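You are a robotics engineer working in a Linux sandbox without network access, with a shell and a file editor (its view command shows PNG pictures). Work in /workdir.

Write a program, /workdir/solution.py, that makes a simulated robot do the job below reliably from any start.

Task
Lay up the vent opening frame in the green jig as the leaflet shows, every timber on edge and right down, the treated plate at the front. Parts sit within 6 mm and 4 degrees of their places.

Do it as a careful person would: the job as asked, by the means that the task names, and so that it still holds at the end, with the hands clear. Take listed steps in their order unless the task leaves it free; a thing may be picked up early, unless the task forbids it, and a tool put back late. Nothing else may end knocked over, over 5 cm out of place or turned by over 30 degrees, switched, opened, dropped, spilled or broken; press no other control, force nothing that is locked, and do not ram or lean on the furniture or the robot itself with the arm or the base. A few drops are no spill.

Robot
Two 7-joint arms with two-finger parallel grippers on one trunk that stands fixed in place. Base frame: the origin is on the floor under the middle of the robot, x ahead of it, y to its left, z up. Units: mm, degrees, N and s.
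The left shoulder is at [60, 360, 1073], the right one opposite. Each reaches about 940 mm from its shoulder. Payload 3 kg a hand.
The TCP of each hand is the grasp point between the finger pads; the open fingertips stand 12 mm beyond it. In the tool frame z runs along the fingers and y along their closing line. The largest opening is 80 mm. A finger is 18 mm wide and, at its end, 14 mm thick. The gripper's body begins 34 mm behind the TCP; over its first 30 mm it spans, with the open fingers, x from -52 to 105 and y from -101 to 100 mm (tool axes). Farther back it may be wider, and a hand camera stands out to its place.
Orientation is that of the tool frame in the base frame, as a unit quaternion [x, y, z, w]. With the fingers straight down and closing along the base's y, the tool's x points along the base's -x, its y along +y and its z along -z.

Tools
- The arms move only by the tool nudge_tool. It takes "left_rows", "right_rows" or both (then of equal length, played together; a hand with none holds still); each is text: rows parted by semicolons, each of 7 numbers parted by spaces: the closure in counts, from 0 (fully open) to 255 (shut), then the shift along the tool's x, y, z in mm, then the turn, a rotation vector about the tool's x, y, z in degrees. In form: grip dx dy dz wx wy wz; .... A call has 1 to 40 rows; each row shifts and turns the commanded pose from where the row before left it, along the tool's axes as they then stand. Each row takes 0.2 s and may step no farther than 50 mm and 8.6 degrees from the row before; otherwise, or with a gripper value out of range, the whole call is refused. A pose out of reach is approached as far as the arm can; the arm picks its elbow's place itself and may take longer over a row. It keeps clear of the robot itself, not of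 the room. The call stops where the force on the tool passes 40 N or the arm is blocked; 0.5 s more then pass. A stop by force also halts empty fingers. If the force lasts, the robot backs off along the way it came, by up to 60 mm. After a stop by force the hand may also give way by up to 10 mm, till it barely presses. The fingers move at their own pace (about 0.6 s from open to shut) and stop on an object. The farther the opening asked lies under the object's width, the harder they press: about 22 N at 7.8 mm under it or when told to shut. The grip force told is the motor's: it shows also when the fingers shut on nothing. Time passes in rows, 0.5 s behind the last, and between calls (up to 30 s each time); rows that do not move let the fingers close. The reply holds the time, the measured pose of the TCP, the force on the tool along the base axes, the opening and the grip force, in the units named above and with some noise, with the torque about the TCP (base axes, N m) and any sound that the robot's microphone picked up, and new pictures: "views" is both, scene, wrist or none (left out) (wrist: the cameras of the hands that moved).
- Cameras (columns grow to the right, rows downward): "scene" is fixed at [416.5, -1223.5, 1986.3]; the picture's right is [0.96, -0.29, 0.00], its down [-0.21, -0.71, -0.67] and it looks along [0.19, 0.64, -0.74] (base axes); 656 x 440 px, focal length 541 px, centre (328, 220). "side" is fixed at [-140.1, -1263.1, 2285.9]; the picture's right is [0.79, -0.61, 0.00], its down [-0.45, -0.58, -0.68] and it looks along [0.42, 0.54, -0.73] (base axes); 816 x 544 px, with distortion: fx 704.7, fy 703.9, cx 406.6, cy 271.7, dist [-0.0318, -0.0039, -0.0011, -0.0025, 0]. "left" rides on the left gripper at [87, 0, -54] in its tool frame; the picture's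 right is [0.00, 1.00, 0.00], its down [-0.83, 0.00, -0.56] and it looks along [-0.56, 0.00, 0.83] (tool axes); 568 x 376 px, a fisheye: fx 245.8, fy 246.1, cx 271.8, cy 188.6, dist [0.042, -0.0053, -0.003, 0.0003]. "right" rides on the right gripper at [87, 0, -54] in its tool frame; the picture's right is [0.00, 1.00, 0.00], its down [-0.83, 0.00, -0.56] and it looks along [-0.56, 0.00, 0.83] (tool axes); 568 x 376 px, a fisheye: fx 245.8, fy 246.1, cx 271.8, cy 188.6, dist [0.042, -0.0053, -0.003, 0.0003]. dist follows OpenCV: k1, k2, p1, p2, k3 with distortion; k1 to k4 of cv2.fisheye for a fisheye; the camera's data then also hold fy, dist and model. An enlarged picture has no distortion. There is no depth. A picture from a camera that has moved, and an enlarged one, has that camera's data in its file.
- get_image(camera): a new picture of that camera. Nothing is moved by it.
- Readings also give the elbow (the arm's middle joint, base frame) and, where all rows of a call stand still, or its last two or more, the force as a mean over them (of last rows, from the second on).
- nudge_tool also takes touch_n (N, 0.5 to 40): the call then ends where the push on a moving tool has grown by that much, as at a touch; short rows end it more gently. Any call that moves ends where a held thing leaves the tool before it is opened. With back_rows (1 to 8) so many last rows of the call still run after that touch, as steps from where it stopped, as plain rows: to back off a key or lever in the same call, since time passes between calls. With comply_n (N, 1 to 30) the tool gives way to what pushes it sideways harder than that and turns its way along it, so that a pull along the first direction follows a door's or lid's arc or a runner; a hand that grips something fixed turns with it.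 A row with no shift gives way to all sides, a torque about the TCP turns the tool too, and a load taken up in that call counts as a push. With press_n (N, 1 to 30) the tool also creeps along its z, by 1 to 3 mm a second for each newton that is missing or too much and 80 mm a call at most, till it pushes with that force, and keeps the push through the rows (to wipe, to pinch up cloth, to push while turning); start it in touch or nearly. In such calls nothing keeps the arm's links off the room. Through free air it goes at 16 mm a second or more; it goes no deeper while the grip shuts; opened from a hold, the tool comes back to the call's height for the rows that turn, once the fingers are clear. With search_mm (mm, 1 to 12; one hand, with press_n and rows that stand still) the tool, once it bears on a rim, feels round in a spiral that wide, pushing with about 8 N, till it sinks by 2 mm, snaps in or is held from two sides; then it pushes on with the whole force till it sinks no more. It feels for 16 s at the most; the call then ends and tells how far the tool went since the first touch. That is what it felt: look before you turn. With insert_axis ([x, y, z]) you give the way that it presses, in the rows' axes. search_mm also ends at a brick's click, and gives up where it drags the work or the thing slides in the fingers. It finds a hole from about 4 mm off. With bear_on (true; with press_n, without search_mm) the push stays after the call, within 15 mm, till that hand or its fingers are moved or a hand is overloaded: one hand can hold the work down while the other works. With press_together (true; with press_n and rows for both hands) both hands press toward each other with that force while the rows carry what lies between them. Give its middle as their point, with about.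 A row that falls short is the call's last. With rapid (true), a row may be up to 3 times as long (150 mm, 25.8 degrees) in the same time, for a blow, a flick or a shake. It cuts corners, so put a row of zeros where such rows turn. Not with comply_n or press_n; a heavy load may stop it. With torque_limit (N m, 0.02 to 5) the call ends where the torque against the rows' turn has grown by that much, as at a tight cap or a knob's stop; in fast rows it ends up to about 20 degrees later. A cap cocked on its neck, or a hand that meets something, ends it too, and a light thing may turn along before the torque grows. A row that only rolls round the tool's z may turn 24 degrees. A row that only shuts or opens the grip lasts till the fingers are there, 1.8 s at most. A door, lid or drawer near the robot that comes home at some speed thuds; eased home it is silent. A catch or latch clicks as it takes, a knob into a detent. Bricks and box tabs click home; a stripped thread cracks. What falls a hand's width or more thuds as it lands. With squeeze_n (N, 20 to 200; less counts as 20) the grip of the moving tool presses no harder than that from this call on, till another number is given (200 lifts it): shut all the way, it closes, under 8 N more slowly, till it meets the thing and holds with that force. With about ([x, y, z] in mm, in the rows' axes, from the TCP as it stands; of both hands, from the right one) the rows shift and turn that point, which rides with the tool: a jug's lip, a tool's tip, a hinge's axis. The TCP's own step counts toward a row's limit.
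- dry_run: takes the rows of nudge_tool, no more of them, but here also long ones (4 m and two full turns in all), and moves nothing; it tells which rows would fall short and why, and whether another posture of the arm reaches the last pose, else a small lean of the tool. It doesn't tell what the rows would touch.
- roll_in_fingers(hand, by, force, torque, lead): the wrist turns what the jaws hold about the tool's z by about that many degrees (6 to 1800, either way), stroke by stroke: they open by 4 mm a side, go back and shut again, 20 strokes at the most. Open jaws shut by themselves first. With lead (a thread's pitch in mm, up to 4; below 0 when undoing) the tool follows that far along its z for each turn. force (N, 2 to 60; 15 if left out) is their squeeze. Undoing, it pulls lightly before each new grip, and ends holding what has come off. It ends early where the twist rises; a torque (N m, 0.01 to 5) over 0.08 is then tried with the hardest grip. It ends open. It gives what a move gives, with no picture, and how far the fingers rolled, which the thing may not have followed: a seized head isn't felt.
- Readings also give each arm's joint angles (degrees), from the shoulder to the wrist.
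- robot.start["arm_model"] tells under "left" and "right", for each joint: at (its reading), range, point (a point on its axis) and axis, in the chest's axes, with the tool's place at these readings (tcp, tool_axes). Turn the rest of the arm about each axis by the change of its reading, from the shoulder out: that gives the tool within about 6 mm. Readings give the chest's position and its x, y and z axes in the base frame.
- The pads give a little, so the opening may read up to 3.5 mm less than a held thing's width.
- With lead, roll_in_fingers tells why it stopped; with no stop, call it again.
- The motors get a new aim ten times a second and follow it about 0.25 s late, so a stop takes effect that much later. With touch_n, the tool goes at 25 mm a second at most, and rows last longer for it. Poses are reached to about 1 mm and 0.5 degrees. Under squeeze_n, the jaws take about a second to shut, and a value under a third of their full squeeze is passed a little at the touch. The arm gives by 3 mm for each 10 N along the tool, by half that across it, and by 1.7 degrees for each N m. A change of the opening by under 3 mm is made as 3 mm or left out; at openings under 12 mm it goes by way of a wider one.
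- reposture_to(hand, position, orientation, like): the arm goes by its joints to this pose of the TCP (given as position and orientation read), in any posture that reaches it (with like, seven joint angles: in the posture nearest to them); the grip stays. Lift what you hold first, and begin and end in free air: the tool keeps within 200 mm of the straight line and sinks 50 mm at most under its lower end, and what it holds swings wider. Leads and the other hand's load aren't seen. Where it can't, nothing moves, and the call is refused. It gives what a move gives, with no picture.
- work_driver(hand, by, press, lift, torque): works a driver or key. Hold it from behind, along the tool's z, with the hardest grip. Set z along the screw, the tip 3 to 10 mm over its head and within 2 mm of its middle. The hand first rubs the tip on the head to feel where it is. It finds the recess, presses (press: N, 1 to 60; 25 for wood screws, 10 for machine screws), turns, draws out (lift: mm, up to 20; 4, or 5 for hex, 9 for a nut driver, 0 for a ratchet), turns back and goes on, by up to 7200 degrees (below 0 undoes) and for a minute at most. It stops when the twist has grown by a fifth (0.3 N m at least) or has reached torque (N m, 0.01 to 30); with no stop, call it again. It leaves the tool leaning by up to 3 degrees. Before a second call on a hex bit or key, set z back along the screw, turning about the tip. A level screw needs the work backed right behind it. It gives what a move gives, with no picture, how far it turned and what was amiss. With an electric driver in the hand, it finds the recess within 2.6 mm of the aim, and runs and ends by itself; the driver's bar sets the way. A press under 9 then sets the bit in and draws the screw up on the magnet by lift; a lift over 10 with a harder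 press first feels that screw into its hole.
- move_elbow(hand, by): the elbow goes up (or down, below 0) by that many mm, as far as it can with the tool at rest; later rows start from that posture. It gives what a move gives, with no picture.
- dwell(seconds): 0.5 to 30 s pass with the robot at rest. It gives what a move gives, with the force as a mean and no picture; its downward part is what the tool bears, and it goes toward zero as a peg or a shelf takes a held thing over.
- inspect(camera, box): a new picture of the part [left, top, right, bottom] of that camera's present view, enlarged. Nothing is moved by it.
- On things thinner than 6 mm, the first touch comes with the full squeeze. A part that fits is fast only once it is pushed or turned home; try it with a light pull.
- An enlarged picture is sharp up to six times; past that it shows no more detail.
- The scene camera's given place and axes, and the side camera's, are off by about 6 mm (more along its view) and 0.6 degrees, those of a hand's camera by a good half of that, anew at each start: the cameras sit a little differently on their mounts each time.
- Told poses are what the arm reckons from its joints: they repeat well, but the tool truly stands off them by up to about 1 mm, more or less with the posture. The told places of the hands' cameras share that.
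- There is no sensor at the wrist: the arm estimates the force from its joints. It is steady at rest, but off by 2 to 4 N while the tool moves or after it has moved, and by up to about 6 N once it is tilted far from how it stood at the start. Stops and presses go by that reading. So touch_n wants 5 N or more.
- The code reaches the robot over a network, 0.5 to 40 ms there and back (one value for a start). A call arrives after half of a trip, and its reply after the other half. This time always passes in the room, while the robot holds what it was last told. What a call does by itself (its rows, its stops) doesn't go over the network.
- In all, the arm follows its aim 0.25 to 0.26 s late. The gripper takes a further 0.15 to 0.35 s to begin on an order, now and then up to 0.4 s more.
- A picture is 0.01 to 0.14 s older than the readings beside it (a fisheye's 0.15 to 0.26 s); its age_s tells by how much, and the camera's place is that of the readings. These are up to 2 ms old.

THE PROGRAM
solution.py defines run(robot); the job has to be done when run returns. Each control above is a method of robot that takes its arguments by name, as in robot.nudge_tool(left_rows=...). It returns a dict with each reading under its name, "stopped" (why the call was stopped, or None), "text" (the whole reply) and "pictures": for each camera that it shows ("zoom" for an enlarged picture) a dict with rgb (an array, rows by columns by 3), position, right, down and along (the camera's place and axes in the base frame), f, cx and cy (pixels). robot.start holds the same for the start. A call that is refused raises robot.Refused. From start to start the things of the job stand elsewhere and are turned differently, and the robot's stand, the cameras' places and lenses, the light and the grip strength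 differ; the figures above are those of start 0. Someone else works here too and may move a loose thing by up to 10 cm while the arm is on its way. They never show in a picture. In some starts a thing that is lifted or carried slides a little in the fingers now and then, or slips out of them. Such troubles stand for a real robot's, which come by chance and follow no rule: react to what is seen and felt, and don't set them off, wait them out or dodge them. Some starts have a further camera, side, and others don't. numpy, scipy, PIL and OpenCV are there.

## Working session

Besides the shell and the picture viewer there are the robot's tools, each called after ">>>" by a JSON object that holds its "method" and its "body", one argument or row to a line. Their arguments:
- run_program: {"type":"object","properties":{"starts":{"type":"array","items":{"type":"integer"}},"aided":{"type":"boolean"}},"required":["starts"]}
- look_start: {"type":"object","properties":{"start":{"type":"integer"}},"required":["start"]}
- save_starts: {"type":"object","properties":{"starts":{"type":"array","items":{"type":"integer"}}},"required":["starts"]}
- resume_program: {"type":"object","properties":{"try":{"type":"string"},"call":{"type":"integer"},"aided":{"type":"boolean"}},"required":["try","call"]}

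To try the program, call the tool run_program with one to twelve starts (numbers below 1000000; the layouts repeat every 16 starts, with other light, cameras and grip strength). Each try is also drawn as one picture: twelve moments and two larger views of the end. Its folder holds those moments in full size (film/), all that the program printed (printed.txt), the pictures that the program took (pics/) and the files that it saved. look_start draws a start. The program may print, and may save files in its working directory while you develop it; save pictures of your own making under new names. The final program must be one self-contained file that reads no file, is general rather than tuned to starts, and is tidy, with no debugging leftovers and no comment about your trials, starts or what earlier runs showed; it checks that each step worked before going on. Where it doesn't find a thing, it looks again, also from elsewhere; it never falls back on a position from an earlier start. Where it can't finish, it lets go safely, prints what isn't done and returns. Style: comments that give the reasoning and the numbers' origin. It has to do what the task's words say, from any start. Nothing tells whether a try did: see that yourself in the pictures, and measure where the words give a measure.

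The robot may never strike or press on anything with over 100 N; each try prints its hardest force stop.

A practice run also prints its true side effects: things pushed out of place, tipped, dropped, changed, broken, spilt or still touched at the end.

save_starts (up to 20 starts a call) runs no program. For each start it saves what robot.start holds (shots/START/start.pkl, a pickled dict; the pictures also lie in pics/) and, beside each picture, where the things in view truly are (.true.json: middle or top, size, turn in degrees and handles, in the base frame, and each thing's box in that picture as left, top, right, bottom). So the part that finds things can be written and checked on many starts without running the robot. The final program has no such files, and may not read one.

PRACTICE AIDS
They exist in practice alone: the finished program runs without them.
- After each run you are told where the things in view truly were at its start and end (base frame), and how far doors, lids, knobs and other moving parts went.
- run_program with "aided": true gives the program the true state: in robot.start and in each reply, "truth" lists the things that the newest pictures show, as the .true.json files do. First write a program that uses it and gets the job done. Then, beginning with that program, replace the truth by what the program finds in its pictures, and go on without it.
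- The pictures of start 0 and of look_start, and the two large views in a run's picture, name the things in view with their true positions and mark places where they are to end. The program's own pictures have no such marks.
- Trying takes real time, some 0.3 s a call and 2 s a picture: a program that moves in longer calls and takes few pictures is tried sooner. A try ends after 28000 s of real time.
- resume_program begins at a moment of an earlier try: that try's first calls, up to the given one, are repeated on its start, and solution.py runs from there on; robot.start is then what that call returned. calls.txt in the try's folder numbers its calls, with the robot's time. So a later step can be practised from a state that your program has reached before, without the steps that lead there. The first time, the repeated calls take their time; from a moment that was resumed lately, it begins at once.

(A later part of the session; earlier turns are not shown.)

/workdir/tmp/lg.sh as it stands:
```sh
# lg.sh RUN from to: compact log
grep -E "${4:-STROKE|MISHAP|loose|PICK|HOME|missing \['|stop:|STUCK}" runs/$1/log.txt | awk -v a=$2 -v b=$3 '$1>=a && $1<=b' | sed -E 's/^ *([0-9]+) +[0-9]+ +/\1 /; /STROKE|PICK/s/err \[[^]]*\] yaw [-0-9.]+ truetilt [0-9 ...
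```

>>> {"method": "run_program", "body": {
  "starts": [320,321,322,323,324,325,326,327,328,329,330,331],
  "aided": true
}}

```text
start 320: the program ran to its end; ended at 1369 s after 769 calls; force stops 0; side effects: none; picture: runs/056_start320/film.png
truly, at the start (base frame, mm): treated sole plate middle [708.0, 263.0, 844.0], turned -3.0 degrees; top plate middle [742.0, -558.0, 844.0], turned -3.0 degrees; king stud middle [598.0, 178.0, 844.0], turned 6.0 degrees; king stud middle [819.0, -467.0, 844.0], turned 2.0 degrees; header piece middle [763.0, 344.0, 844.0], turned 3.0 degrees; header piece middle [740.0, -649.0, 844.0], turned 1.0 degrees; jack stud middle [610.0, 456.0, 844.0], turned -19.0 degrees; jack stud middle [834.0, 454.0, 844.0], turned 11.0 degrees; cripple block middle [798.0, 178.0, 844.0], turned 1.0 degrees; cripple block middle [599.0, -474.0, 844.0], turned -1.0 degrees; cripple block middle [508.0, -478.0, 844.0], turned 17.0 degrees; rough sill middle [778.0, -730.0, 844.0], turned -4.0 degrees
truly, at the end (base frame, mm): treated sole plate middle [548.0, -150.0, 862.0], turned -90.0 degrees; top plate middle [872.0, -150.0, 862.0], turned 90.0 degrees; king stud middle [710.0, 72.0, 862.0], turned 0.0 degrees; king stud middle [711.0, -372.0, 862.0], turned 0.0 degrees; header piece middle [796.0, -151.0, 862.0], turned 90.0 degrees; header piece middle [834.0, -150.0, 862.0], turned 90.0 degrees; jack stud middle [674.0, 34.0, 862.0], turned 0.0 degrees; jack stud middle [671.0, -333.0, 862.0], turned 0.0 degrees; cripple block middle [602.0, -5.0, 862.0], turned 0.0 degrees; cripple block middle [602.0, -295.0, 862.0], turned 0.0 degrees; cripple block middle [603.0, -150.0, 862.0], turned -180.0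 degrees; rough sill middle [659.0, -150.0, 862.0], turned 90.0 degrees
Looking again, as FORCED drop
Looking again, as FORCED drop
Looking again, as FORCED drop
Looking again, as a timber isn't where it was
The frame is laid up.
[373] MISHAP FORCED drop [-93. 269. 170.]
[508] MISHAP FORCED drop [ -90. -328.  157.]
[648] MISHAP FORCED drop [   2. -250.  169.]
[682] MISHAP a timber isn't where it was [  69. -464.   -1.]
[769] END 1354s real, 163 views, open 0

start 321: the program ran to its end; ended at 1661 s after 931 calls; force stops 0; side effects: none; picture: runs/056_start321/film.png
truly, at the start (base frame, mm): treated sole plate middle [705.0, 259.0, 844.0], turned 4.0 degrees; top plate middle [785.0, -572.0, 844.0], turned 1.0 degrees; king stud middle [632.0, 174.0, 844.0], turned 0.0 degrees; king stud middle [817.0, -485.0, 844.0], turned 1.0 degrees; header piece middle [695.0, 355.0, 844.0], turned 0.0 degrees; header piece middle [664.0, -647.0, 844.0], turned 1.0 degrees; jack stud middle [574.0, 449.0, 844.0], turned 3.0 degrees; jack stud middle [816.0, 427.0, 844.0], turned 3.0 degrees; cripple block middle [828.0, 172.0, 844.0], turned 4.0 degrees; cripple block middle [613.0, -476.0, 844.0], turned -4.0 degrees; cripple block middle [482.0, -486.0, 844.0], turned -4.0 degrees; rough sill middle [775.0, -755.0, 844.0], turned 11.0 degrees
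truly, at the end (base frame, mm): treated sole plate middle [548.0, -151.0, 862.0], turned -90.0 degrees; top plate middle [872.0, -150.0, 862.0], turned 90.0 degrees; king stud middle [710.0, 73.0, 862.0], turned 0.0 degrees; king stud middle [710.0, -371.0, 862.0], turned 0.0 degrees; header piece middle [796.0, -150.0, 862.0], turned 90.0 degrees; header piece middle [834.0, -150.0, 862.0], turned 90.0 degrees; jack stud middle [673.0, -333.0, 862.0], turned 0.0 degrees; jack stud middle [670.0, 33.0, 862.0], turned 0.0 degrees; cripple block middle [602.0, -5.0, 862.0], turned 0.0 degrees; cripple block middle [602.0, -294.0, 862.0], turned 0.0 degrees; cripple block middle [603.0, -150.0, 862.0], turned 0.0 degrees; rough sill middle [658.0, -149.0, 862.0], turned 90.0 degrees
Looking again, as FORCED drop
Looking again, as FORCED drop
Looking again, as FORCED drop
Looking again, as FORCED drop
The frame is laid up.
[353] MISHAP FORCED drop [-97. 507.  74.]
[389] MISHAP FORCED drop [-97. 507.  74.]
[564] MISHAP FORCED drop [  41. -475.  163.]
[598] MISHAP FORCED drop [  -2. -250.  170.]
[931] END 1625s real, 206 views, open 0

start 322: the program ran to its end; ended at 2233 s after 1215 calls; force stops 0; side effects: none; picture: runs/056_start322/film.png
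truly, at the start (base frame, mm): treated sole plate middle [714.0, 256.0, 844.0], turned 2.0 degrees; top plate middle [780.0, -575.0, 844.0], turned 1.0 degrees; king stud middle [611.0, 177.0, 844.0], turned 3.0 degrees; king stud middle [813.0, -479.0, 844.0], turned 9.0 degrees; header piece middle [782.0, 331.0, 844.0], turned 1.0 degrees; header piece middle [710.0, -652.0, 844.0], turned 1.0 degrees; jack stud middle [599.0, 449.0, 844.0], turned 23.0 degrees; jack stud middle [860.0, 439.0, 844.0], turned -14.0 degrees; cripple block middle [916.0, 190.0, 844.0], turned -1.0 degrees; cripple block middle [592.0, -484.0, 844.0], turned -2.0 degrees; cripple block middle [485.0, -455.0, 844.0], turned -8.0 degrees; rough sill middle [735.0, -746.0, 844.0], turned 6.0 degrees
truly, at the end (base frame, mm): treated sole plate middle [548.0, -151.0, 862.0], turned -90.0 degrees; top plate middle [872.0, -151.0, 862.0], turned 90.0 degrees; king stud middle [711.0, 72.0, 862.0], turned 0.0 degrees; king stud middle [711.0, -373.0, 862.0], turned 0.0 degrees; header piece middle [834.0, -151.0, 862.0], turned 90.0 degrees; header piece middle [796.0, -151.0, 862.0], turned 90.0 degrees; jack stud middle [671.0, 34.0, 862.0], turned 0.0 degrees; jack stud middle [673.0, -334.0, 862.0], turned 0.0 degrees; cripple block middle [603.0, -149.0, 862.0], turned 0.0 degrees; cripple block middle [602.0, -295.0, 862.0], turned 0.0 degrees; cripple block middle [602.0, -7.0, 862.0], turned 0.0 degrees; rough sill middle [659.0, -149.0, 862.0], turned 90.0 degrees
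Looking again, as a timber slipped from the fingers
Looking again, as FORCED drop
Looking again, as FORCED drop
Looking again, as FORCED drop
Looking again, as FORCED drop
Looking again, as a timber isn't where it was
Looking again, as a timber slipped from the fingers
Looking again, as a timber slipped from the fingers
The frame is laid up.
[287] MISHAP FORCED drop [  21. -380.  157.]
[510] MISHAP FORCED drop [ -22. -234.  157.]
[544] MISHAP FORCED drop [-63.  26. 157.]
[788] MISHAP FORCED drop [-81. 211. 171.]
[868] MISHAP a timber isn't where it was [-103.  425.   26.]
[937] MISHAP a timber slipped from the fingers [-41. 435. 159.]
[1077] MISHAP a timber slipped from the fingers [-93. 408. 158.]
[1215] END 2037s real, 262 views, open 0

start 323: the program ran to its end; ended at 1069 s after 581 calls; force stops 0; side effects: none; picture: runs/056_start323/film.png
truly, at the start (base frame, mm): treated sole plate middle [743.0, 255.0, 844.0], turned 2.0 degrees; top plate middle [807.0, -551.0, 844.0], turned 2.0 degrees; king stud middle [617.0, 169.0, 844.0], turned 3.0 degrees; king stud middle [844.0, -464.0, 844.0], turned 3.0 degrees; header piece middle [711.0, 345.0, 844.0], turned 2.0 degrees; header piece middle [768.0, -629.0, 844.0], turned 0.0 degrees; jack stud middle [565.0, 454.0, 844.0], turned 6.0 degrees; jack stud middle [846.0, 450.0, 844.0], turned 15.0 degrees; cripple block middle [866.0, 185.0, 844.0], turned 1.0 degrees; cripple block middle [600.0, -485.0, 844.0], turned 5.0 degrees; cripple block middle [511.0, -533.0, 844.0], turned 3.0 degrees; rough sill middle [636.0, -755.0, 844.0], turned 11.0 degrees
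truly, at the end (base frame, mm): treated sole plate middle [548.0, -150.0, 862.0], turned -90.0 degrees; top plate middle [872.0, -150.0, 862.0], turned 90.0 degrees; king stud middle [711.0, 72.0, 862.0], turned 0.0 degrees; king stud middle [710.0, -372.0, 862.0], turned 0.0 degrees; header piece middle [796.0, -150.0, 862.0], turned 90.0 degrees; header piece middle [834.0, -150.0, 862.0], turned 90.0 degrees; jack stud middle [671.0, 33.0, 862.0], turned 0.0 degrees; jack stud middle [673.0, -334.0, 862.0], turned 0.0 degrees; cripple block middle [602.0, -150.0, 862.0], turned 0.0 degrees; cripple block middle [602.0, -295.0, 862.0], turned 0.0 degrees; cripple block middle [602.0, -6.0, 862.0], turned 0.0 degrees; rough sill middle [659.0, -150.0, 862.0], turned 90.0 degrees
Looking again, as FORCED drop
Looking again, as FORCED drop
The frame is laid up.
[318] MISHAP FORCED drop [-61. 372. 164.]
[524] MISHAP FORCED drop [ -58. -240.  171.]
[581] END 1134s real, 126 views, open 0

start 324: the program ran to its end; ended at 1349 s after 754 calls; force stops 0; side effects: none; picture: runs/056_start324/film.png
truly, at the start (base frame, mm): treated sole plate middle [814.0, 254.0, 844.0], turned -2.0 degrees; top plate middle [725.0, -544.0, 844.0], turned 1.0 degrees; king stud middle [608.0, 193.0, 844.0], turned 0.0 degrees; king stud middle [820.0, -484.0, 844.0], turned 0.0 degrees; header piece middle [650.0, 337.0, 844.0], turned 0.0 degrees; header piece middle [703.0, -641.0, 844.0], turned -1.0 degrees; jack stud middle [605.0, 450.0, 844.0], turned 16.0 degrees; jack stud middle [860.0, 408.0, 844.0], turned 2.0 degrees; cripple block middle [829.0, 182.0, 844.0], turned 0.0 degrees; cripple block middle [605.0, -476.0, 844.0], turned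 2.0 degrees; cripple block middle [513.0, -477.0, 844.0], turned 12.0 degrees; rough sill middle [696.0, -756.0, 844.0], turned 3.0 degrees
truly, at the end (base frame, mm): 
Looking again, as FORCED drop
Looking again, as a timber slipped from the fingers
Looking again, as the cripple doesn't go into its place
Looking again, as FORCED drop
Looking again, as FORCED drop
The frame is laid up.
[372] MISHAP FORCED drop [-71. 250. 170.]
[471] MISHAP a timber slipped from the fingers [-199. -327.  146.]
[517] MISHAP the cripple doesn't go into its place [-107. -144.   44.]
[593] MISHAP FORCED drop [-125. -361.   49.]
[702] MISHAP FORCED drop [ -26. -407.  171.]
[754] END 1362s real, 155 views, open 0

start 325: the program ran to its end; ended at 992 s after 539 calls; force stops 0; side effects: none; picture: runs/056_start325/film.png
truly, at the start (base frame, mm): treated sole plate middle [768.0, 262.0, 844.0], turned -1.0 degrees; top plate middle [734.0, -561.0, 844.0], turned -3.0 degrees; king stud middle [634.0, 177.0, 844.0], turned 6.0 degrees; king stud middle [829.0, -491.0, 844.0], turned -1.0 degrees; header piece middle [687.0, 349.0, 844.0], turned -1.0 degrees; header piece middle [717.0, -626.0, 844.0], turned 0.0 degrees; jack stud middle [600.0, 447.0, 844.0], turned -4.0 degrees; jack stud middle [932.0, 429.0, 844.0], turned -4.0 degrees; cripple block middle [843.0, 194.0, 844.0], turned -2.0 degrees; cripple block middle [624.0, -466.0, 844.0], turned -8.0 degrees; cripple block middle [517.0, -496.0, 844.0], turned 1.0 degrees; rough sill middle [649.0, -697.0, 844.0], turned -3.0 degrees
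truly, at the end (base frame, mm): treated sole plate middle [548.0, -150.0, 862.0], turned -90.0 degrees; top plate middle [872.0, -149.0, 862.0], turned 90.0 degrees; king stud middle [711.0, 73.0, 862.0], turned 0.0 degrees; king stud middle [711.0, -371.0, 862.0], turned 0.0 degrees; header piece middle [796.0, -149.0, 862.0], turned 90.0 degrees; header piece middle [834.0, -149.0, 862.0], turned 90.0 degrees; jack stud middle [671.0, 35.0, 862.0], turned 0.0 degrees; jack stud middle [671.0, -333.0, 862.0], turned 0.0 degrees; cripple block middle [602.0, -149.0, 862.0], turned 0.0 degrees; cripple block middle [602.0, -294.0, 862.0], turned 0.0 degrees; cripple block middle [602.0, -6.0, 862.0], turned 0.0 degrees; rough sill middle [659.0, -149.0, 862.0], turned 90.0 degrees
Looking again, as FORCED drop
The frame is laid up.
[319] MISHAP FORCED drop [-61. 350. 165.]
[539] END 1058s real, 116 views, open 0

start 326: the program ran to its end; ended at 1384 s after 751 calls; force stops 0; side effects: none; picture: runs/056_start326/film.png
truly, at the start (base frame, mm): treated sole plate middle [790.0, 253.0, 844.0], turned 2.0 degrees; top plate middle [769.0, -552.0, 844.0], turned 3.0 degrees; king stud middle [602.0, 187.0, 844.0], turned -1.0 degrees; king stud middle [821.0, -481.0, 844.0], turned 1.0 degrees; header piece middle [736.0, 337.0, 844.0], turned 0.0 degrees; header piece middle [678.0, -638.0, 844.0], turned -3.0 degrees; jack stud middle [566.0, 408.0, 844.0], turned -4.0 degrees; jack stud middle [790.0, 400.0, 844.0], turned 2.0 degrees; cripple block middle [917.0, 164.0, 844.0], turned 4.0 degrees; cripple block middle [596.0, -460.0, 844.0], turned -1.0 degrees; cripple block middle [505.0, -477.0, 844.0], turned 1.0 degrees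; rough sill middle [749.0, -742.0, 844.0], turned -2.0 degrees
truly, at the end (base frame, mm): treated sole plate middle [548.0, -149.0, 862.0], turned -90.0 degrees; top plate middle [872.0, -149.0, 862.0], turned 90.0 degrees; king stud middle [710.0, 73.0, 862.0], turned 0.0 degrees; king stud middle [711.0, -372.0, 862.0], turned 0.0 degrees; header piece middle [796.0, -151.0, 862.0], turned 90.0 degrees; header piece middle [834.0, -150.0, 862.0], turned 90.0 degrees; jack stud middle [674.0, -334.0, 862.0], turned 0.0 degrees; jack stud middle [672.0, 34.0, 862.0], turned 0.0 degrees; cripple block middle [602.0, -5.0, 862.0], turned 0.0 degrees; cripple block middle [603.0, -295.0, 862.0], turned 0.0 degrees; cripple block middle [603.0, -150.0, 862.0], turned 0.0 degrees; rough sill middle [659.0, -148.0, 862.0], turned 90.0 degrees
Looking again, as FORCED drop
Looking again, as FORCED drop
The frame is laid up.
[285] MISHAP FORCED drop [-96. 379.  74.]
[425] MISHAP FORCED drop [-67. 141. 171.]
[751] END 1355s real, 158 views, open 0

start 327: the program ran to its end; ended at 1459 s after 839 calls; force stops 0; side effects: none; picture: runs/056_start327/film.png
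truly, at the start (base frame, mm): treated sole plate middle [698.0, 257.0, 844.0], turned 0.0 degrees; top plate middle [751.0, -553.0, 844.0], turned 1.0 degrees; king stud middle [604.0, 180.0, 844.0], turned -1.0 degrees; king stud middle [838.0, -483.0, 844.0], turned -1.0 degrees; header piece middle [697.0, 322.0, 844.0], turned 3.0 degrees; header piece middle [767.0, -638.0, 844.0], turned 0.0 degrees; jack stud middle [549.0, 446.0, 844.0], turned 13.0 degrees; jack stud middle [819.0, 451.0, 844.0], turned 26.0 degrees; cripple block middle [836.0, 189.0, 844.0], turned 1.0 degrees; cripple block middle [614.0, -475.0, 844.0], turned -10.0 degrees; cripple block middle [490.0, -478.0, 844.0], turned -16.0 degrees; rough sill middle [716.0, -728.0, 844.0], turned 8.0 degrees
truly, at the end (base frame, mm): treated sole plate middle [548.0, -149.0, 862.0], turned -90.0 degrees; top plate middle [872.0, -149.0, 862.0], turned -90.0 degrees; king stud middle [711.0, 73.0, 862.0], turned 0.0 degrees; king stud middle [710.0, -372.0, 862.0], turned 0.0 degrees; header piece middle [795.0, -150.0, 862.0], turned 90.0 degrees; header piece middle [833.0, -148.0, 862.0], turned 90.0 degrees; jack stud middle [673.0, 35.0, 862.0], turned 0.0 degrees; jack stud middle [487.0, -8.0, 887.0], turned 0.0 degrees; cripple block middle [836.0, 189.0, 844.0], turned 1.0 degrees; cripple block middle [614.0, -475.0, 844.0], turned -10.0 degrees; cripple block middle [490.0, -478.0, 844.0], turned -16.0 degrees; rough sill middle [716.0, -728.0, 844.0], turned 8.0 degrees
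Looking again, as a timber slipped from the fingers
Looking again, as a timber slipped from the fingers
Looking again, as FORCED drop
Looking again, as FORCED drop
Looking again, as a timber isn't where it was
Looking again, as the fingers didn't find the timber's sides
Stopped, as not found: jack stud
Not in place: jack stud, cripple, cripple, cripple, sill
[107] MISHAP a timber slipped from the fingers [-162.   -3.   87.]
[141] MISHAP a timber slipped from the fingers [  40. -405.  113.]
[358] MISHAP FORCED drop [-63. 375. 164.]
[446] MISHAP FORCED drop [-146.  103.  161.]
[500] MISHAP a timber isn't where it was [ 81. 102. 134.]
[579] MISHAP the fingers didn't find the timber's sides [ 81. 100. 133.]
[835] STUCK not found: jack stud
[839] END 1474s real, 200 views, open 5

start 328: the program ran to its end; ended at 1110 s after 586 calls; force stops 0; side effects: none; picture: runs/056_start328/film.png
truly, at the start (base frame, mm): treated sole plate middle [756.0, 260.0, 844.0], turned 0.0 degrees; top plate middle [796.0, -566.0, 844.0], turned 0.0 degrees; king stud middle [621.0, 191.0, 844.0], turned 1.0 degrees; king stud middle [819.0, -484.0, 844.0], turned 4.0 degrees; header piece middle [677.0, 351.0, 844.0], turned 2.0 degrees; header piece middle [751.0, -647.0, 844.0], turned -3.0 degrees; jack stud middle [615.0, 456.0, 844.0], turned 4.0 degrees; jack stud middle [923.0, 438.0, 844.0], turned 15.0 degrees; cripple block middle [840.0, 180.0, 844.0], turned -1.0 degrees; cripple block middle [619.0, -483.0, 844.0], turned 4.0 degrees; cripple block middle [486.0, -521.0, 844.0], turned -23.0 degrees; rough sill middle [683.0, -758.0, 844.0], turned -1.0 degrees
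truly, at the end (base frame, mm): treated sole plate middle [548.0, -150.0, 862.0], turned -90.0 degrees; top plate middle [873.0, -149.0, 862.0], turned -90.0 degrees; king stud middle [711.0, 73.0, 862.0], turned 0.0 degrees; king stud middle [712.0, -372.0, 862.0], turned 0.0 degrees; header piece middle [796.0, -150.0, 862.0], turned 90.0 degrees; header piece middle [834.0, -151.0, 862.0], turned 90.0 degrees; jack stud middle [671.0, 34.0, 862.0], turned 0.0 degrees; jack stud middle [672.0, -334.0, 862.0], turned 0.0 degrees; cripple block middle [604.0, -151.0, 862.0], turned 0.0 degrees; cripple block middle [603.0, -294.0, 862.0], turned -1.0 degrees; cripple block middle [602.0, -6.0, 862.0], turned 1.0 degrees; rough sill middle [658.0, -149.0, 862.0], turned 90.0 degrees
Looking again, as FORCED drop
The frame is laid up.
[374] MISHAP FORCED drop [-92. 248. 170.]
[586] END 1135s real, 124 views, open 0

start 329: the program ran to its end; ended at 1176 s after 641 calls; force stops 0; side effects: none; picture: runs/056_start329/film.png
truly, at the start (base frame, mm): treated sole plate middle [778.0, 270.0, 844.0], turned 3.0 degrees; top plate middle [684.0, -545.0, 844.0], turned -1.0 degrees; king stud middle [588.0, 170.0, 844.0], turned 2.0 degrees; king stud middle [835.0, -478.0, 844.0], turned 1.0 degrees; header piece middle [690.0, 343.0, 844.0], turned 2.0 degrees; header piece middle [711.0, -641.0, 844.0], turned 0.0 degrees; jack stud middle [564.0, 446.0, 844.0], turned -24.0 degrees; jack stud middle [783.0, 458.0, 844.0], turned -27.0 degrees; cripple block middle [818.0, 184.0, 844.0], turned 9.0 degrees; cripple block middle [621.0, -479.0, 844.0], turned -8.0 degrees; cripple block middle [488.0, -470.0, 844.0], turned -18.0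 degrees; rough sill middle [655.0, -743.0, 844.0], turned 1.0 degrees
truly, at the end (base frame, mm): treated sole plate middle [548.0, -150.0, 862.0], turned -90.0 degrees; top plate middle [873.0, -150.0, 862.0], turned 90.0 degrees; king stud middle [711.0, 72.0, 862.0], turned 0.0 degrees; king stud middle [711.0, -372.0, 862.0], turned 0.0 degrees; header piece middle [797.0, -150.0, 862.0], turned -90.0 degrees; header piece middle [835.0, -150.0, 862.0], turned 90.0 degrees; jack stud middle [670.0, 34.0, 862.0], turned 0.0 degrees; jack stud middle [675.0, -333.0, 862.0], turned 0.0 degrees; cripple block middle [602.0, -6.0, 862.0], turned 0.0 degrees; cripple block middle [603.0, -294.0, 862.0], turned 0.0 degrees; cripple block middle [603.0, -150.0, 862.0], turned 0.0 degrees; rough sill middle [659.0, -150.0, 862.0], turned 90.0 degrees
Looking again, as FORCED drop
Looking again, as a timber isn't where it was
The frame is laid up.
[287] MISHAP FORCED drop [-40. 212. 172.]
[333] MISHAP a timber isn't where it was [-109.  315.  101.]
[641] END 1213s real, 137 views, open 0

start 330: the program ran to its end; ended at 2179 s after 1253 calls; force stops 3, the hardest at 44 N; side effects: none; picture: runs/056_start330/film.png
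truly, at the start (base frame, mm): treated sole plate middle [732.0, 265.0, 844.0], turned -1.0 degrees; top plate middle [785.0, -557.0, 844.0], turned -4.0 degrees; king stud middle [631.0, 188.0, 844.0], turned -1.0 degrees; king stud middle [837.0, -472.0, 844.0], turned 0.0 degrees; header piece middle [690.0, 335.0, 844.0], turned -1.0 degrees; header piece middle [700.0, -650.0, 844.0], turned 0.0 degrees; jack stud middle [546.0, 427.0, 844.0], turned -3.0 degrees; jack stud middle [801.0, 447.0, 844.0], turned -21.0 degrees; cripple block middle [845.0, 188.0, 844.0], turned -6.0 degrees; cripple block middle [635.0, -463.0, 844.0], turned -1.0 degrees; cripple block middle [487.0, -489.0, 844.0], turned 3.0 degrees; rough sill middle [665.0, -742.0, 844.0], turned 7.0 degrees
truly, at the end (base frame, mm): treated sole plate middle [548.0, -150.0, 862.0], turned -90.0 degrees; top plate middle [872.0, -149.0, 862.0], turned -90.0 degrees; king stud middle [711.0, 73.0, 862.0], turned 0.0 degrees; king stud middle [709.0, -371.0, 862.0], turned 0.0 degrees; header piece middle [796.0, -149.0, 862.0], turned 90.0 degrees; header piece middle [834.0, -149.0, 862.0], turned 90.0 degrees; jack stud middle [672.0, 33.0, 862.0], turned 0.0 degrees; jack stud middle [671.0, -332.0, 862.0], turned 0.0 degrees; cripple block middle [603.0, -150.0, 862.0], turned 0.0 degrees; cripple block middle [602.0, -293.0, 862.0], turned -1.0 degrees; cripple block middle [602.0, -5.0, 862.0], turned 0.0 degrees; rough sill middle [659.0, -149.0, 862.0], turned 90.0 degrees
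Looking again, as a timber slipped from the fingers
Looking again, as FORCED drop
Looking again, as a timber slipped from the fingers
Looking again, as FORCED drop
Looking again, as a timber isn't where it was
Looking again, as a timber isn't where it was
Looking again, as a timber isn't where it was
Looking again, as a timber slipped from the fingers
Looking again, as FORCED drop
The frame is laid up.
[569] MISHAP a timber slipped from the fingers [135. 337. 113.]
[628] MISHAP FORCED drop [ -47. -262.  173.]
[759] MISHAP a timber isn't where it was [  12. -379.   60.]
[787] MISHAP a timber isn't where it was [  27. -383.   61.]
[967] MISHAP a timber isn't where it was [  69. -458.   -1.]
[1049] MISHAP a timber slipped from the fingers [  37. -427.   94.]
[1082] MISHAP FORCED drop [  11. -294.  171.]
[1253] END 1944s real, 286 views, open 0

start 331: the program ran to its end; ended at 1579 s after 886 calls; force stops 0; side effects: vf jack1 was dropped, not set down; vf crip2 was dropped, not set down; picture: runs/056_start331/film.png
truly, at the start (base frame, mm): treated sole plate middle [694.0, 262.0, 844.0], turned -2.0 degrees; top plate middle [775.0, -552.0, 844.0], turned 2.0 degrees; king stud middle [635.0, 190.0, 844.0], turned 0.0 degrees; king stud middle [823.0, -470.0, 844.0], turned -1.0 degrees; header piece middle [652.0, 335.0, 844.0], turned 0.0 degrees; header piece middle [822.0, -637.0, 844.0], turned 3.0 degrees; jack stud middle [608.0, 409.0, 844.0], turned -3.0 degrees; jack stud middle [844.0, 455.0, 844.0], turned 9.0 degrees; cripple block middle [847.0, 171.0, 844.0], turned -13.0 degrees; cripple block middle [593.0, -463.0, 844.0], turned 1.0 degrees; cripple block middle [482.0, -466.0, 844.0], turned 0.0 degrees; rough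 sill middle [685.0, -742.0, 844.0], turned 9.0 degrees
truly, at the end (base frame, mm): treated sole plate middle [548.0, -150.0, 862.0], turned -90.0 degrees; top plate middle [873.0, -149.0, 862.0], turned 90.0 degrees; king stud middle [710.0, 72.0, 862.0], turned 0.0 degrees; king stud middle [711.0, -372.0, 862.0], turned 0.0 degrees; header piece middle [797.0, -151.0, 862.0], turned 90.0 degrees; header piece middle [835.0, -149.0, 862.0], turned 90.0 degrees; jack stud middle [674.0, 34.0, 862.0], turned 0.0 degrees; jack stud middle [675.0, -334.0, 862.0], turned 0.0 degrees; cripple block middle [603.0, -150.0, 862.0], turned 0.0 degrees; cripple block middle [602.0, -5.0, 862.0], turned 0.0 degrees; cripple block middle [602.0, -295.0, 862.0], turned 0.0 degrees; rough sill middle [659.0, -149.0, 862.0], turned 90.0 degrees
Looking again, as a timber slipped from the fingers
Looking again, as a timber slipped from the fingers
Looking again, as FORCED drop
Looking again, as FORCED drop
Looking again, as a timber isn't where it was
Looking again, as FORCED drop
Looking again, as FORCED drop
Looking again, as a timber slipped from the fingers
Looking again, as the fingers met something
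The frame is laid up.
[384] MISHAP FORCED drop [-70. 411. 159.]
[420] MISHAP FORCED drop [-49. 286. 165.]
[449] MISHAP a timber isn't where it was [-39. 379.  24.]
[513] MISHAP FORCED drop [ 81. 551.  74.]
[599] MISHAP FORCED drop [ -79. -182.  161.]
[630] MISHAP a timber slipped from the fingers [-228. -316.   98.]
[718] MISHAP the fingers met something [ -69. -412.    1.]
[886] END 1558s real, 190 views, open 0
```

```bash
cd /workdir; sh tmp/lg.sh 056_start327 430 839 | cut -c1-220 | head -90
```

```text
430 PICK right jack stud [-100 351 26] h0 t0 d12 L0 u0 o52 r0 -> slot [-39 -179 174]
446 MISHAP FORCED drop [-146 103 161]
468 missing ['jack stud']
487 loose jack stud [81 101 134] h-89 t41 err [118 -83 90] yaw -89 truetilt 0
487 PICK right jack stud [81 101 134] h-89 t41 d12 L0 u0 o52 r0 -> slot [-39 -179 174]
500 MISHAP a timber isn't where it was [81 102 134]
524 missing ['jack stud']
543 missing ['jack stud']
563 loose jack stud [81 100 132] h89 t40 err [118 -85 88] yaw 89 truetilt 0
563 PICK right jack stud [81 100 132] h89 t40 d12 L20 u0 o52 r0 -> slot [-39 -179 174]
579 MISHAP the fingers didn't find the timber's sides [81 100 133]
602 missing ['jack stud']
621 missing ['jack stud']
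641 missing ['jack stud']
658 missing ['jack stud']
678 missing ['jack stud']
700 missing ['jack stud']
722 missing ['jack stud']
744 missing ['jack stud']
761 missing ['jack stud']
781 missing ['jack stud']
798 missing ['jack stud']
820 missing ['jack stud']
835 missing ['jack stud']
835 STUCK not found: jack stud
```

View /workdir/runs/056_start327/film.png

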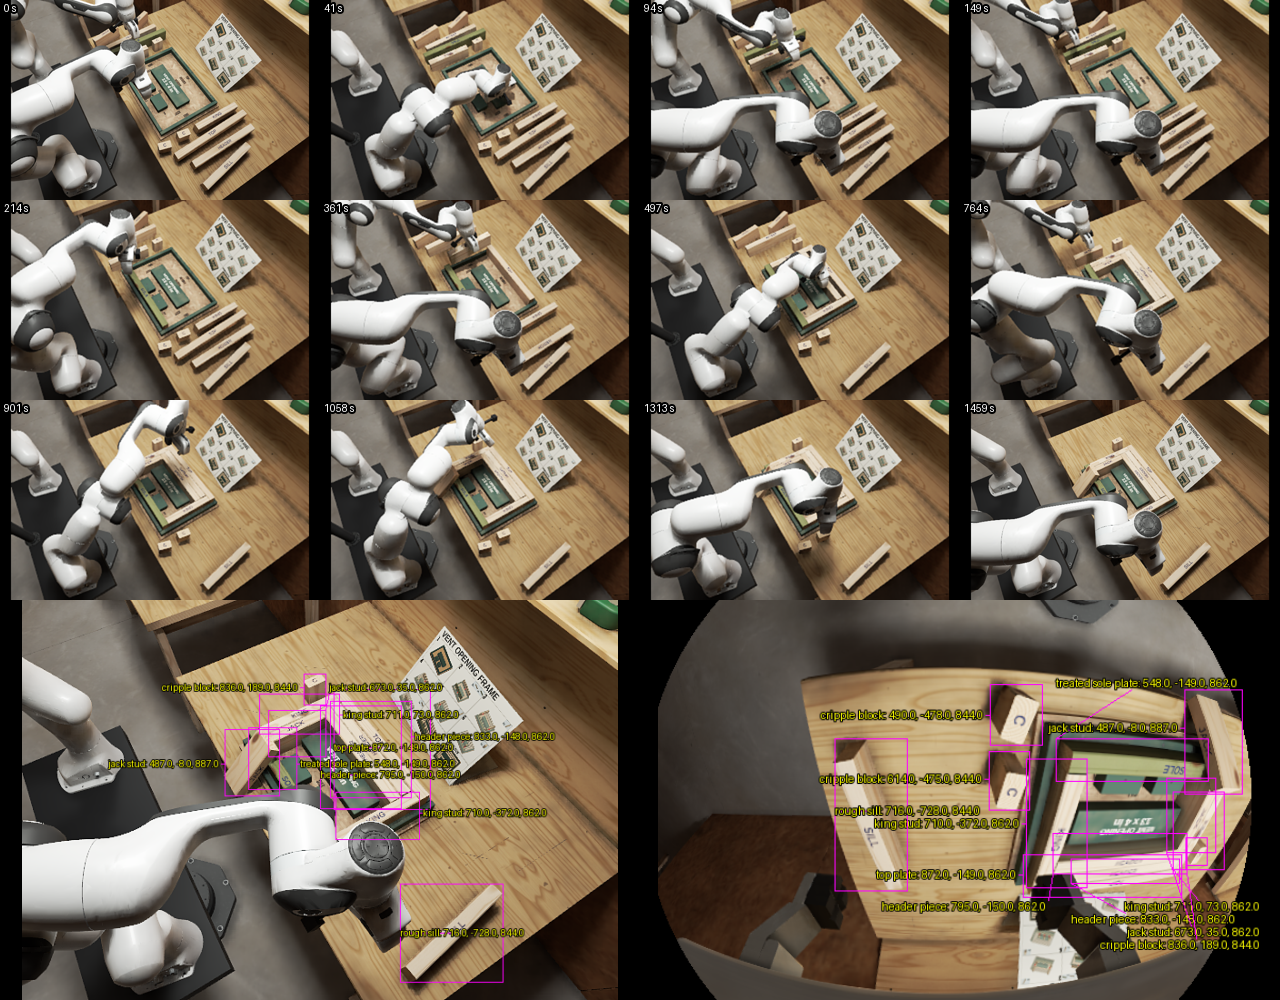

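```bash
cd /workdir; cat src/d_timbers.py
```

```text
# ---------------------------------------------------------------- finding timbers

CLEAR = 0.25                    # least clarity of a timber's edges for it to count as seen
BACKED = 0.25                   # least backing for it to count as found


@functools.lru_cache(None)
def outline(kind, most=16):
    """Points along a timber's 12 edges, in its own frame; at most so many on each.

    With them come the edge's direction, the normals of its two faces and its chamfer.
    A cripple is a short length of 2x4 with its grain, and so its chamfers, upright.
    """
    half, grain, rows = Box.timber(kind).half, 2 if kind == "cripple" else 0, []
    for axis, s, t in itertools.product(range(3), (-1, 1), (-1, 1)):
        along, one, other = np.roll(np.eye(3), -axis, 0) * [[1], [s], [t]]
        reach = half[axis] - 7
        for u in np.linspace(-reach, reach, int(np.clip(reach / 7 * most / 16, most / 4, most))):
            rows.append([(one + other) * half + u * along, along, one, other,
                         np.full(3, CHAMFER * (axis == grain))])
    return np.array(rows).transpose(1, 0, 2)


def evidence(kind, p, R, views, blockers=(), only=slice(None)):
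    """For each pose (p, R): the support that the views give each edge point, and its weight.

    The edges round the upper face count most: the others are often shaded or covered. A ridge
    between two faces that take the light alike shows only where it is part of the silhouette.
    """
    points, along, one, other, chamfer = (a[only] for a in outline(kind))
    turned = R.transpose(0, 2, 1)
    points = (points - 0.4 * chamfer * (one + other)) @ turned + p[:, None]
    along, one, other = along @ turned, one @ turned, other @ turned
    total, count, contrast = 0.0, 0.0, (one - other)[..., 2] ** 2
    for view in views:
        sight = view.camera.p - points
        support, seen = view.support(points, along)
        first, second = (sight * one).sum(-1) > 0, (sight * other).sum(-1) > 0
        seen &= first | second
        if blockers:
            # An edge that already belongs to a blocker can't be counted again.
            covered = hidden(points.reshape(-1, 3), view.camera.p, blockers, margin=3, skip=0)
            seen &= ~covered.reshape(seen.shape)
        seen = seen * np.where(first & second, np.minimum(1.3 * contrast, 1), 1)
        total, count = total + support * seen, count + seen
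    upper = np.maximum(one[..., 2], other[..., 2]) > 0.6
    return total / (count + 1e-9), np.minimum(count, 2) * np.where(upper, 0.5, 0.15)


def log_odds(support):
    """An edge that is seen speaks for a pose, and one that is missing strongly against it."""
    return np.log((support + 0.1) / 0.4)


def merit(kind, p, R, views, blockers=()):
    support, weight = evidence(kind, p, R, views, blockers)
    _, along, *_ = outline(kind)
    # The ends alone tell the kinds apart, so they weigh more than their length.
    stretch = np.where(along[:, 0] > 0, LENGTH[kind] / (along[:, 0] > 0).sum() * 4, 20.0)
    return (log_odds(support) * weight * stretch).sum(-1)


def girth(kind):
    return 2 * (LENGTH[kind] + HIGH)


def backing(timber, views, blockers):
    """The merit for each mm of outline: 0.7 if it is clear, up to 0.2 if made of other edges."""
    kind, pose = timber.kind, timber.pose
    return merit(kind, pose.p[None], pose.R[None], views, blockers)[0] / girth(kind)


def refine(timber, views, blockers=(), spans=(6, 4, 2.5), free=(0, 1, 2, 3, 4, 5), most=16):
    """Moves the timber till its edges lie on those in the views.

    Only the free ones of its six motions are fitted. Also returns the clarity (0 to 1) of
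    the faintest of the four edges round its upper face; three of them must be in view.
    """
    points, along, one, other, chamfer = outline(timber.kind, most)
    pose, basis = timber.pose, np.eye(6)[list(free)]
    for span in spans:
        found, hits, looks = [], np.zeros(len(points)), np.zeros(len(points))
        upper = np.maximum(one @ pose.R[2], other @ pose.R[2]) > 0.6
        for view in views:
            sight = unit(pose.local(view.camera.p) - points)
            first, second = ((sight * face).sum(1, keepdims=True) for face in (one, other))
            # A chamfer has two edges. Both are looked for together, if both can be seen.
            a, b = points - chamfer * other, points - chamfer * one
            bevel = first + second > 0
            a, b = np.where(bevel | (first > 0), a, b), np.where(bevel | (second > 0), b, a)
            seen = (np.maximum(first, second)[:, 0] > 0.03) & view.shows(pose.apply(a), blockers)
            if not seen.any():
                continue
            way = along[seen] @ pose.R.T
            pixels, normal, offsets, slopes = view.slopes(pose.apply(a[seen]), way, span)
            twin = view.slopes(pose.apply(b[seen]), way, span)[3]
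            strength = sum(np.sqrt(np.linalg.norm(s, axis=-1)) for s in (slopes, twin)) / 2
            shift, height = peaks(offsets, strength)
            sure = height ** 4 / (height ** 4 + FAINT ** 2)
            hits[seen] += sure
            looks[seen] += 1
            found.append((view, a[seen], pixels + shift[:, None] * normal,
                          normal * (sure * np.where(upper[seen], 1.0, 0.5))[:, None]))
        if not found:
            return timber, 0.0

        def residuals(x):
            moved = pose.nudged(x @ basis)
            return np.concatenate([((view.project(moved.apply(a)) - pixels) * normal).sum(1)
                                   for view, a, pixels, normal in found])

        pose = pose.nudged(robust_fit(residuals, np.zeros(len(basis)), span / 4, 0.1) @ basis)
    axis = abs(pose.R[2]).argmax()
    face = (one + other)[:, axis] * pose.R[2, axis] > 0
    # A ridge, or a joint with a flush neighbour, may hardly show: it has the benefit of the doubt.
    flush = distances(pose.apply(points + 5 * (one + other)) - 9 * Z, [TABLE, *blockers]) < 0
    hits = np.maximum(hits, 0.3 * looks * (flush | (abs((one - other) @ pose.R[2]) < 0.5)))
    edges = [face & ((one + other) @ way > 0) for i in range(3) if i != axis
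             for way in (np.eye(3)[i], -np.eye(3)[i])]
    clarities = [hits[edge].sum() / looks[edge].sum() for edge in edges if looks[edge].sum() > 1]
    return timber.at(pose), min(clarities) if len(clarities) > 2 else 0.0


def straight_edges(views, region):
    """The straight edges within the region that several views agree on, best first.

    An edge in one view spans a plane; two such planes meet in a line, which the other
    views must bear out. Each comes as its two end points.
    """
    fans = []
    for view in views:
        gray = np.clip((view.log[..., 1:].mean(-1) - 2.5) * 80, 0, 255).astype(np.uint8)
        ends = cv2.createLineSegmentDetector(cv2.LSD_REFINE_STD, 0.8, 0.6, 1.0).detect(gray)[0]
        ends = np.zeros((0, 2, 2)) if ends is None else ends.reshape(-1, 2, 2)
        long = np.linalg.norm(ends[:, 0] - ends[:, 1], axis=1) > 22
        fans.append(unit(view.rays(ends[long & (view.free[view.index(ends.mean(1))] > 0)])))
    lines = []
    for (one, rays), (other, others) in itertools.permutations(zip(views, fans), 2):
        normals = unit(np.cross(others[:, 0], others[:, 1]))
        depth = (normals @ (other.camera.p - one.camera.p)) / (rays @ normals.T + 1e-9)
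        ends = one.camera.p + depth.transpose(0, 2, 1)[..., None] * rays[:, None]
        sight = unit(ends.mean(2) - other.camera.p)
        spread = (others[:, 0] * others[:, 1]).sum(-1)
        within = (sight[..., None, :] * others).sum(-1).min(-1) > spread
        across = abs(unit(np.cross(rays[:, 0], rays[:, 1])) @ normals.T) < np.cos(np.radians(6))
        inside = (abs(region.pose.local(ends)) < region.half).all((-1, -2))
        level = abs(unit(ends[:, :, 1] - ends[:, :, 0])[..., 2]) < 0.7
        lines.append(ends[within & across & inside & level])
    lines = np.concatenate(lines)
    way = lines[:, 1:] - lines[:, :1]
    points = lines[:, :1] + np.linspace(0, 1, 10)[:, None] * way
    agreed = sum((support - 0.4) * seen for support, seen in
                 (view.support(points, unit(way)) for view in views)).mean(1)
    worth = agreed * np.sqrt(np.linalg.norm(way[:, 0], axis=1))
    kept = []
    while len(kept) < 150 and len(worth) and worth.max() > 1.5:
        start, end = lines[worth.argmax()]
        kept.append((start, end))
        beside = np.linalg.norm(np.cross(lines - start, unit(end - start)), axis=-1).max(1)
        apart = np.linalg.norm(lines.mean(1) - (start + end) / 2, axis=1)
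        worth[(beside < 6) & (apart < np.linalg.norm(end - start) / 2 + 10)] = 0
    return kept


def guesses(kind, start, end, views):
    """The best poses of a timber that has this line as one of its edges."""
    half, way, middle = Box.timber(kind).half, unit(end - start), (start + end) / 2
    side = unit(np.cross(Z, way))
    rolls = np.array([turn(way, roll) @ axes_from(way, side) for roll in range(0, 360, 5)])
    for axis in (0, 2) if kind == "cripple" else (0,):
        if np.linalg.norm(end - start) > 2 * half[axis] + 25:
            continue
        R = np.tile(np.roll(rolls, axis, 2), (2, 1, 1))
        corner = np.repeat(np.roll([[0, 1, 1], [0, -1, 1]], axis, 1), len(rolls), 0) * (half - 1)
        p = middle - (R @ corner[..., None])[..., 0]
        points, along, *_ = outline(kind)
        near = (along[:, axis] > 0) & (abs(points[:, axis]) < 60)
        support, weight = evidence(kind, p, R, views, only=near)
        score = ((support - 0.3) * weight).sum(1)
        score[p[:, 2] - abs(R[:, 2]) @ half < BENCH - 10] = -np.inf
        score[::18] *= 1.2      # most timbers end up on a face
        for _ in range(3):
            k = score.argmax()
            if score[k] > 0:
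                slid = p[k] + np.outer(np.arange(-half[axis], half[axis], 3.0), way)
                merits = merit(kind, slid, np.tile(R[k], (len(slid), 1, 1)), views)
                yield merits.max(), Pose(slid[merits.argmax()], R[k])
            score[np.linalg.norm(p - p[k], axis=1) < 15] = -np.inf


def by_outline(kinds, views, region):
    """Guesses at timbers that stand on the bench.

    The edges of all views are laid over each other in the plane of the upper face, and
    its rectangle is tried at every place and heading.
    """
    step = 2.0
    size = int(2 * np.linalg.norm(region.half[:2]) / step)
    span = (np.arange(size) - size / 2) * step
    grid = np.stack(np.meshgrid(span, span, [BENCH + HIGH]), -1)[:, :, 0]
    inside = (abs(grid[..., :2]) < region.half[:2]).all(-1)
    origin = np.append(region.pose.p[:2], 0)
    odds = np.zeros((TURNS, size, size), np.float32)
    for k in range(TURNS):
        seen = [view.support(grid[inside] + origin, turn(Z, 180 * k / TURNS) @ X) for view in views]
        count = sum(free for _, free in seen)
        support = sum(support * free for support, free in seen) / np.maximum(count, 1)
        odds[k][inside] = log_odds(support) * np.minimum(count, 2)
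    hits = []
    for heading in range(180):
        warp = cv2.getRotationMatrix2D((size / 2, size / 2), heading, 1)
        ways = [cv2.warpAffine(odds[round(a * TURNS / 180) % TURNS], warp, (size, size))
                for a in (heading, heading + 90)]
        for kind in set(kinds):
            half = np.rint((Box.timber(kind).half[:2] - 1) / step).astype(int)
            score = 0.0
            for i, way in enumerate(ways):
                window = np.where(np.arange(2) == i, 2 * half[i] - 3, 1)
                # As in merit, a short side counts for at least 80 mm.
                side = cv2.blur(way, tuple(window.tolist())) * max(half[i], 20)
                score = score + np.roll(side, half[1 - i], i) + np.roll(side, -half[1 - i], i)
            for _ in range(3):
                _, best, _, (u, v) = cv2.minMaxLoc(score)
                cv2.circle(score, (u, v), 12, 0, -1)
                R = turn(Z, heading)
                middle = origin + R @ (span[u], span[v], BENCH + HIGH / 2)
                hits.append((best, kind, Pose(middle, R)))
    return distinct(hits, 8)


def distinct(hits, most):
    """Of (score, kind, pose): for each kind, the best that aren't nearly the same place."""
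    kept = {}
    for score, kind, pose in sorted(hits, key=lambda hit: -hit[0]):
        guess, others = Box.timber(kind, pose), kept.setdefault(kind, [])
        if score > 0 and len(others) < most and gaps([guess], FIXED).min() > -9 and not any(
                same_place(guess, other, 12) for other in others):
            others.append(guess)
    return [guess for others in kept.values() for guess in others]


def by_edges(kinds, views, region, known):
    """Guesses at timbers that lie anyhow, from their straight edges."""
    return distinct([(score, kind, pose) for a, b in straight_edges(views, region)
                     if gaps([Box(Pose((a + b) / 2), (0, 0, 0))], JIG + known).min() > 2
                     for kind in set(kinds) for score, pose in guesses(kind, a, b, views)
                     if gaps([Box.timber(kind, pose)], FIXED + known).min() > -9], 30)


def same_place(one, other, tolerance):
    apart = np.linalg.norm(one.corners()[:, None] - other.corners(), axis=-1)
    return apart.min(1).max() < tolerance


def levelled(timber, solids):
    """The timber turned square onto its lowest face, at rest on what is under it."""
    R = timber.pose.R
    axis = abs(R[2]).argmax()
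    up = R[:, axis] * np.sign(R[2, axis])
    square = turn(unit(np.cross(up, Z)), np.degrees(np.arccos(min(up[2], 1.0)))) @ R
    # The upper face is what was seen best, so its middle stays where it is.
    top = timber.pose.p + up * timber.half[axis]
    levels = [b.heights()[1] + 2 * timber.half[axis] for b in solids]
    top[2] = min(levels, key=lambda z: abs(z - top[2]))
    return timber.at(Pose(top - Z * timber.half[axis], square)), axis


def fits(guess, views, known):
    """The guess fitted freely and, if it is nearly level, also fitted as lying level."""
    free = refine(guess, views, JIG + known)[0] if not guess.level() else guess
    yield free
    level, axis = levelled(free, FIXED + known)
    if abs(free.pose.R[2]).max() > np.cos(np.radians(20)) and same_place(free, level, 30):
        yield refine(level, views, JIG + known, free=[(axis + 1) % 3, (axis + 2) % 3, axis + 3])[0]


def at_rest(timber, solids):
    """Whether the timber's middle lies over the places where it touches the solids."""
    skin = lattice(*(np.linspace(-half, half, int(half / 4)) for half in timber.half))
    skin = timber.pose.apply(skin[(abs(skin) > timber.half - 1).any(1)])
    feet = skin[distances(skin, solids) < 6, :2].astype(np.float32)
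    middle = timber.pose.p[:2]
    return len(feet) > 0 and cv2.pointPolygonTest(cv2.convexHull(feet), middle, True) > -12


def choose(candidates, kinds, views, known, props):
    """The best supported set of candidates that can all be there at once, and at rest.

    The props are timbers that may still be there, covered by what has fallen on them.
    """
    # Treated wood has a greenness of 0.10 and more, plain wood of 0.04 at the most. A timber
    # has paint on 0.02 of it at the most; a box made of the jig's edges has it on 0.2 and more.
    candidates = [t for t in candidates if paint_on(t, views, JIG + known) < 0.08
                  and (greenness(t, views) > 0.07) == (t.kind == "sole plate")]

    def worth(timber, others):
        if gaps([timber], FIXED + others).min() < -5:
            return 0.0
        earned = backing(timber, views, JIG + others) * (1.0 if timber.level() else 0.9)
        # One that seems to float must be very clear: it may rest on one that isn't found yet.
        return earned - 0.25 * (earned > BACKED and not at_rest(timber, [*FIXED, *others, *props]))

    def greedy(power):
        found, total, rest = [], 0.0, candidates
        while True:
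            taken = [t.kind for t in found]
            rest = [t for t in rest if taken.count(t.kind) < kinds.count(t.kind)]
            worths = np.array([worth(t, known + found) for t in rest])
            sizes = np.array([girth(t.kind) for t in rest])
            ranks = worths * sizes ** power * (worths > BACKED)
            if not ranks.any():
                return total, found
            found.append(rest.pop(ranks.argmax()))
            total += (worths * sizes)[ranks.argmax()]

    # Longest first may join two timbers into one; clearest first may take a part for the whole.
    return max(greedy(1), greedy(0), key=lambda result: result[0])[1]


def search(kinds, views, region, known, fallen, doubted=()):
    """Finds timbers of these kinds in the region: standing on the bench or, if fallen, anyhow."""
    hunches = [*doubted, *by_outline(kinds, views, region)]
    if fallen:
        hunches += by_edges(kinds, views, region, known)
    candidates = [timber for guess in hunches for timber in fits(guess, views, known)]
    return choose(candidates, kinds, views, known, doubted)


def colours_at(points, views, blockers=()):
    return np.concatenate([view.hues(points)[view.shows(points, blockers)] for view in views])


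def greenness(timber, views):
    """How much green stands out on the timber's upper face, whatever the light's warmth."""
    axis = abs(timber.pose.R[2]).argmax()
    points = np.outer(np.linspace(-0.8, 0.8, 15) * timber.half[0], X)
    points[:, axis] = timber.half[axis] * np.sign(timber.pose.R[2, axis])
    colours = colours_at(timber.pose.apply(points), views)
    return np.median(colours @ (-0.5, 1, -0.5)) if len(colours) else 0.0


def paint_on(timber, views, blockers):
    """On how much of the timber's faces the views show the jig instead."""
    spread = (-1, -0.6, 0, 0.6, 1)
    points = lattice((-1, *np.linspace(-0.8, 0.8, 9), 1), spread, spread)
    points = timber.pose.apply(points[(abs(points) == 1).sum(1) == 1] * timber.half)
    colours = colours_at(points, views, [timber, *blockers])
    return painted(colours).sum() / (len(colours) + 1)


def in_fingers(held, view, pushed):
    """Where a held timber sits now, from a view in the tool's frame, and how well that fits.

    The pads fix its side faces, so it can only have swung between them, or slid down, or
    up if it was pushed. This shows in the width and taper of its top face, which is some
    50 mm from the camera.
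    """
    points, along, one, other, chamfer = outline(held.kind, 64)
    top = (np.maximum(one[:, 2], other[:, 2]) > 0) & (abs(points[:, 0]) < 150)
    upward = one[:, 2:] > 0
    outer = (points - chamfer * np.where(upward, one, other))[top]
    inner = (points - chamfer * np.where(upward, other, one))[top]
    down = -held.pose.R[:, 2]

    def best(slides, swings, skews):
        # A little sideways play takes up what is left of the camera's mounting error.
        play = np.outer(np.arange(-0.9, 1, 0.3), Y)
        moves = (np.outer(slides, down)[:, None] + play).reshape(-1, 1, 3)
        found = []
        for swing, skew in itertools.product(swings, skews):
            swung = Pose(R=turn(Y, swing) @ turn(down, skew)) @ held.pose
            way = along[top] @ swung.R.T
            outline_seen, seen = view.support(swung.apply(outer) + moves, way)
            chamfer_seen, _ = view.support(swung.apply(inner) + moves, way)
            scores = ((2 * outline_seen + chamfer_seen) * seen).sum(1) / (3 * seen.sum(1) + 30)
            k = scores.argmax()
            found.append((scores[k] * (1 - abs(swing) / 60), moves[k, 0] @ down, swing))
        return max(found)

    _, slide, swing = best(np.arange(-8 if pushed else -1, 24, 0.5), np.arange(-15, 15.1, 0.5), [0])
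    score, slide, swing = best(slide + np.arange(-2, 2.1, 0.25), swing + np.arange(-2, 2.1, 0.2),
                               np.arange(-0.6, 0.7, 0.2))
    return held.at((Pose(R=turn(Y, swing)) @ held.pose).shifted(slide * down)), score
```

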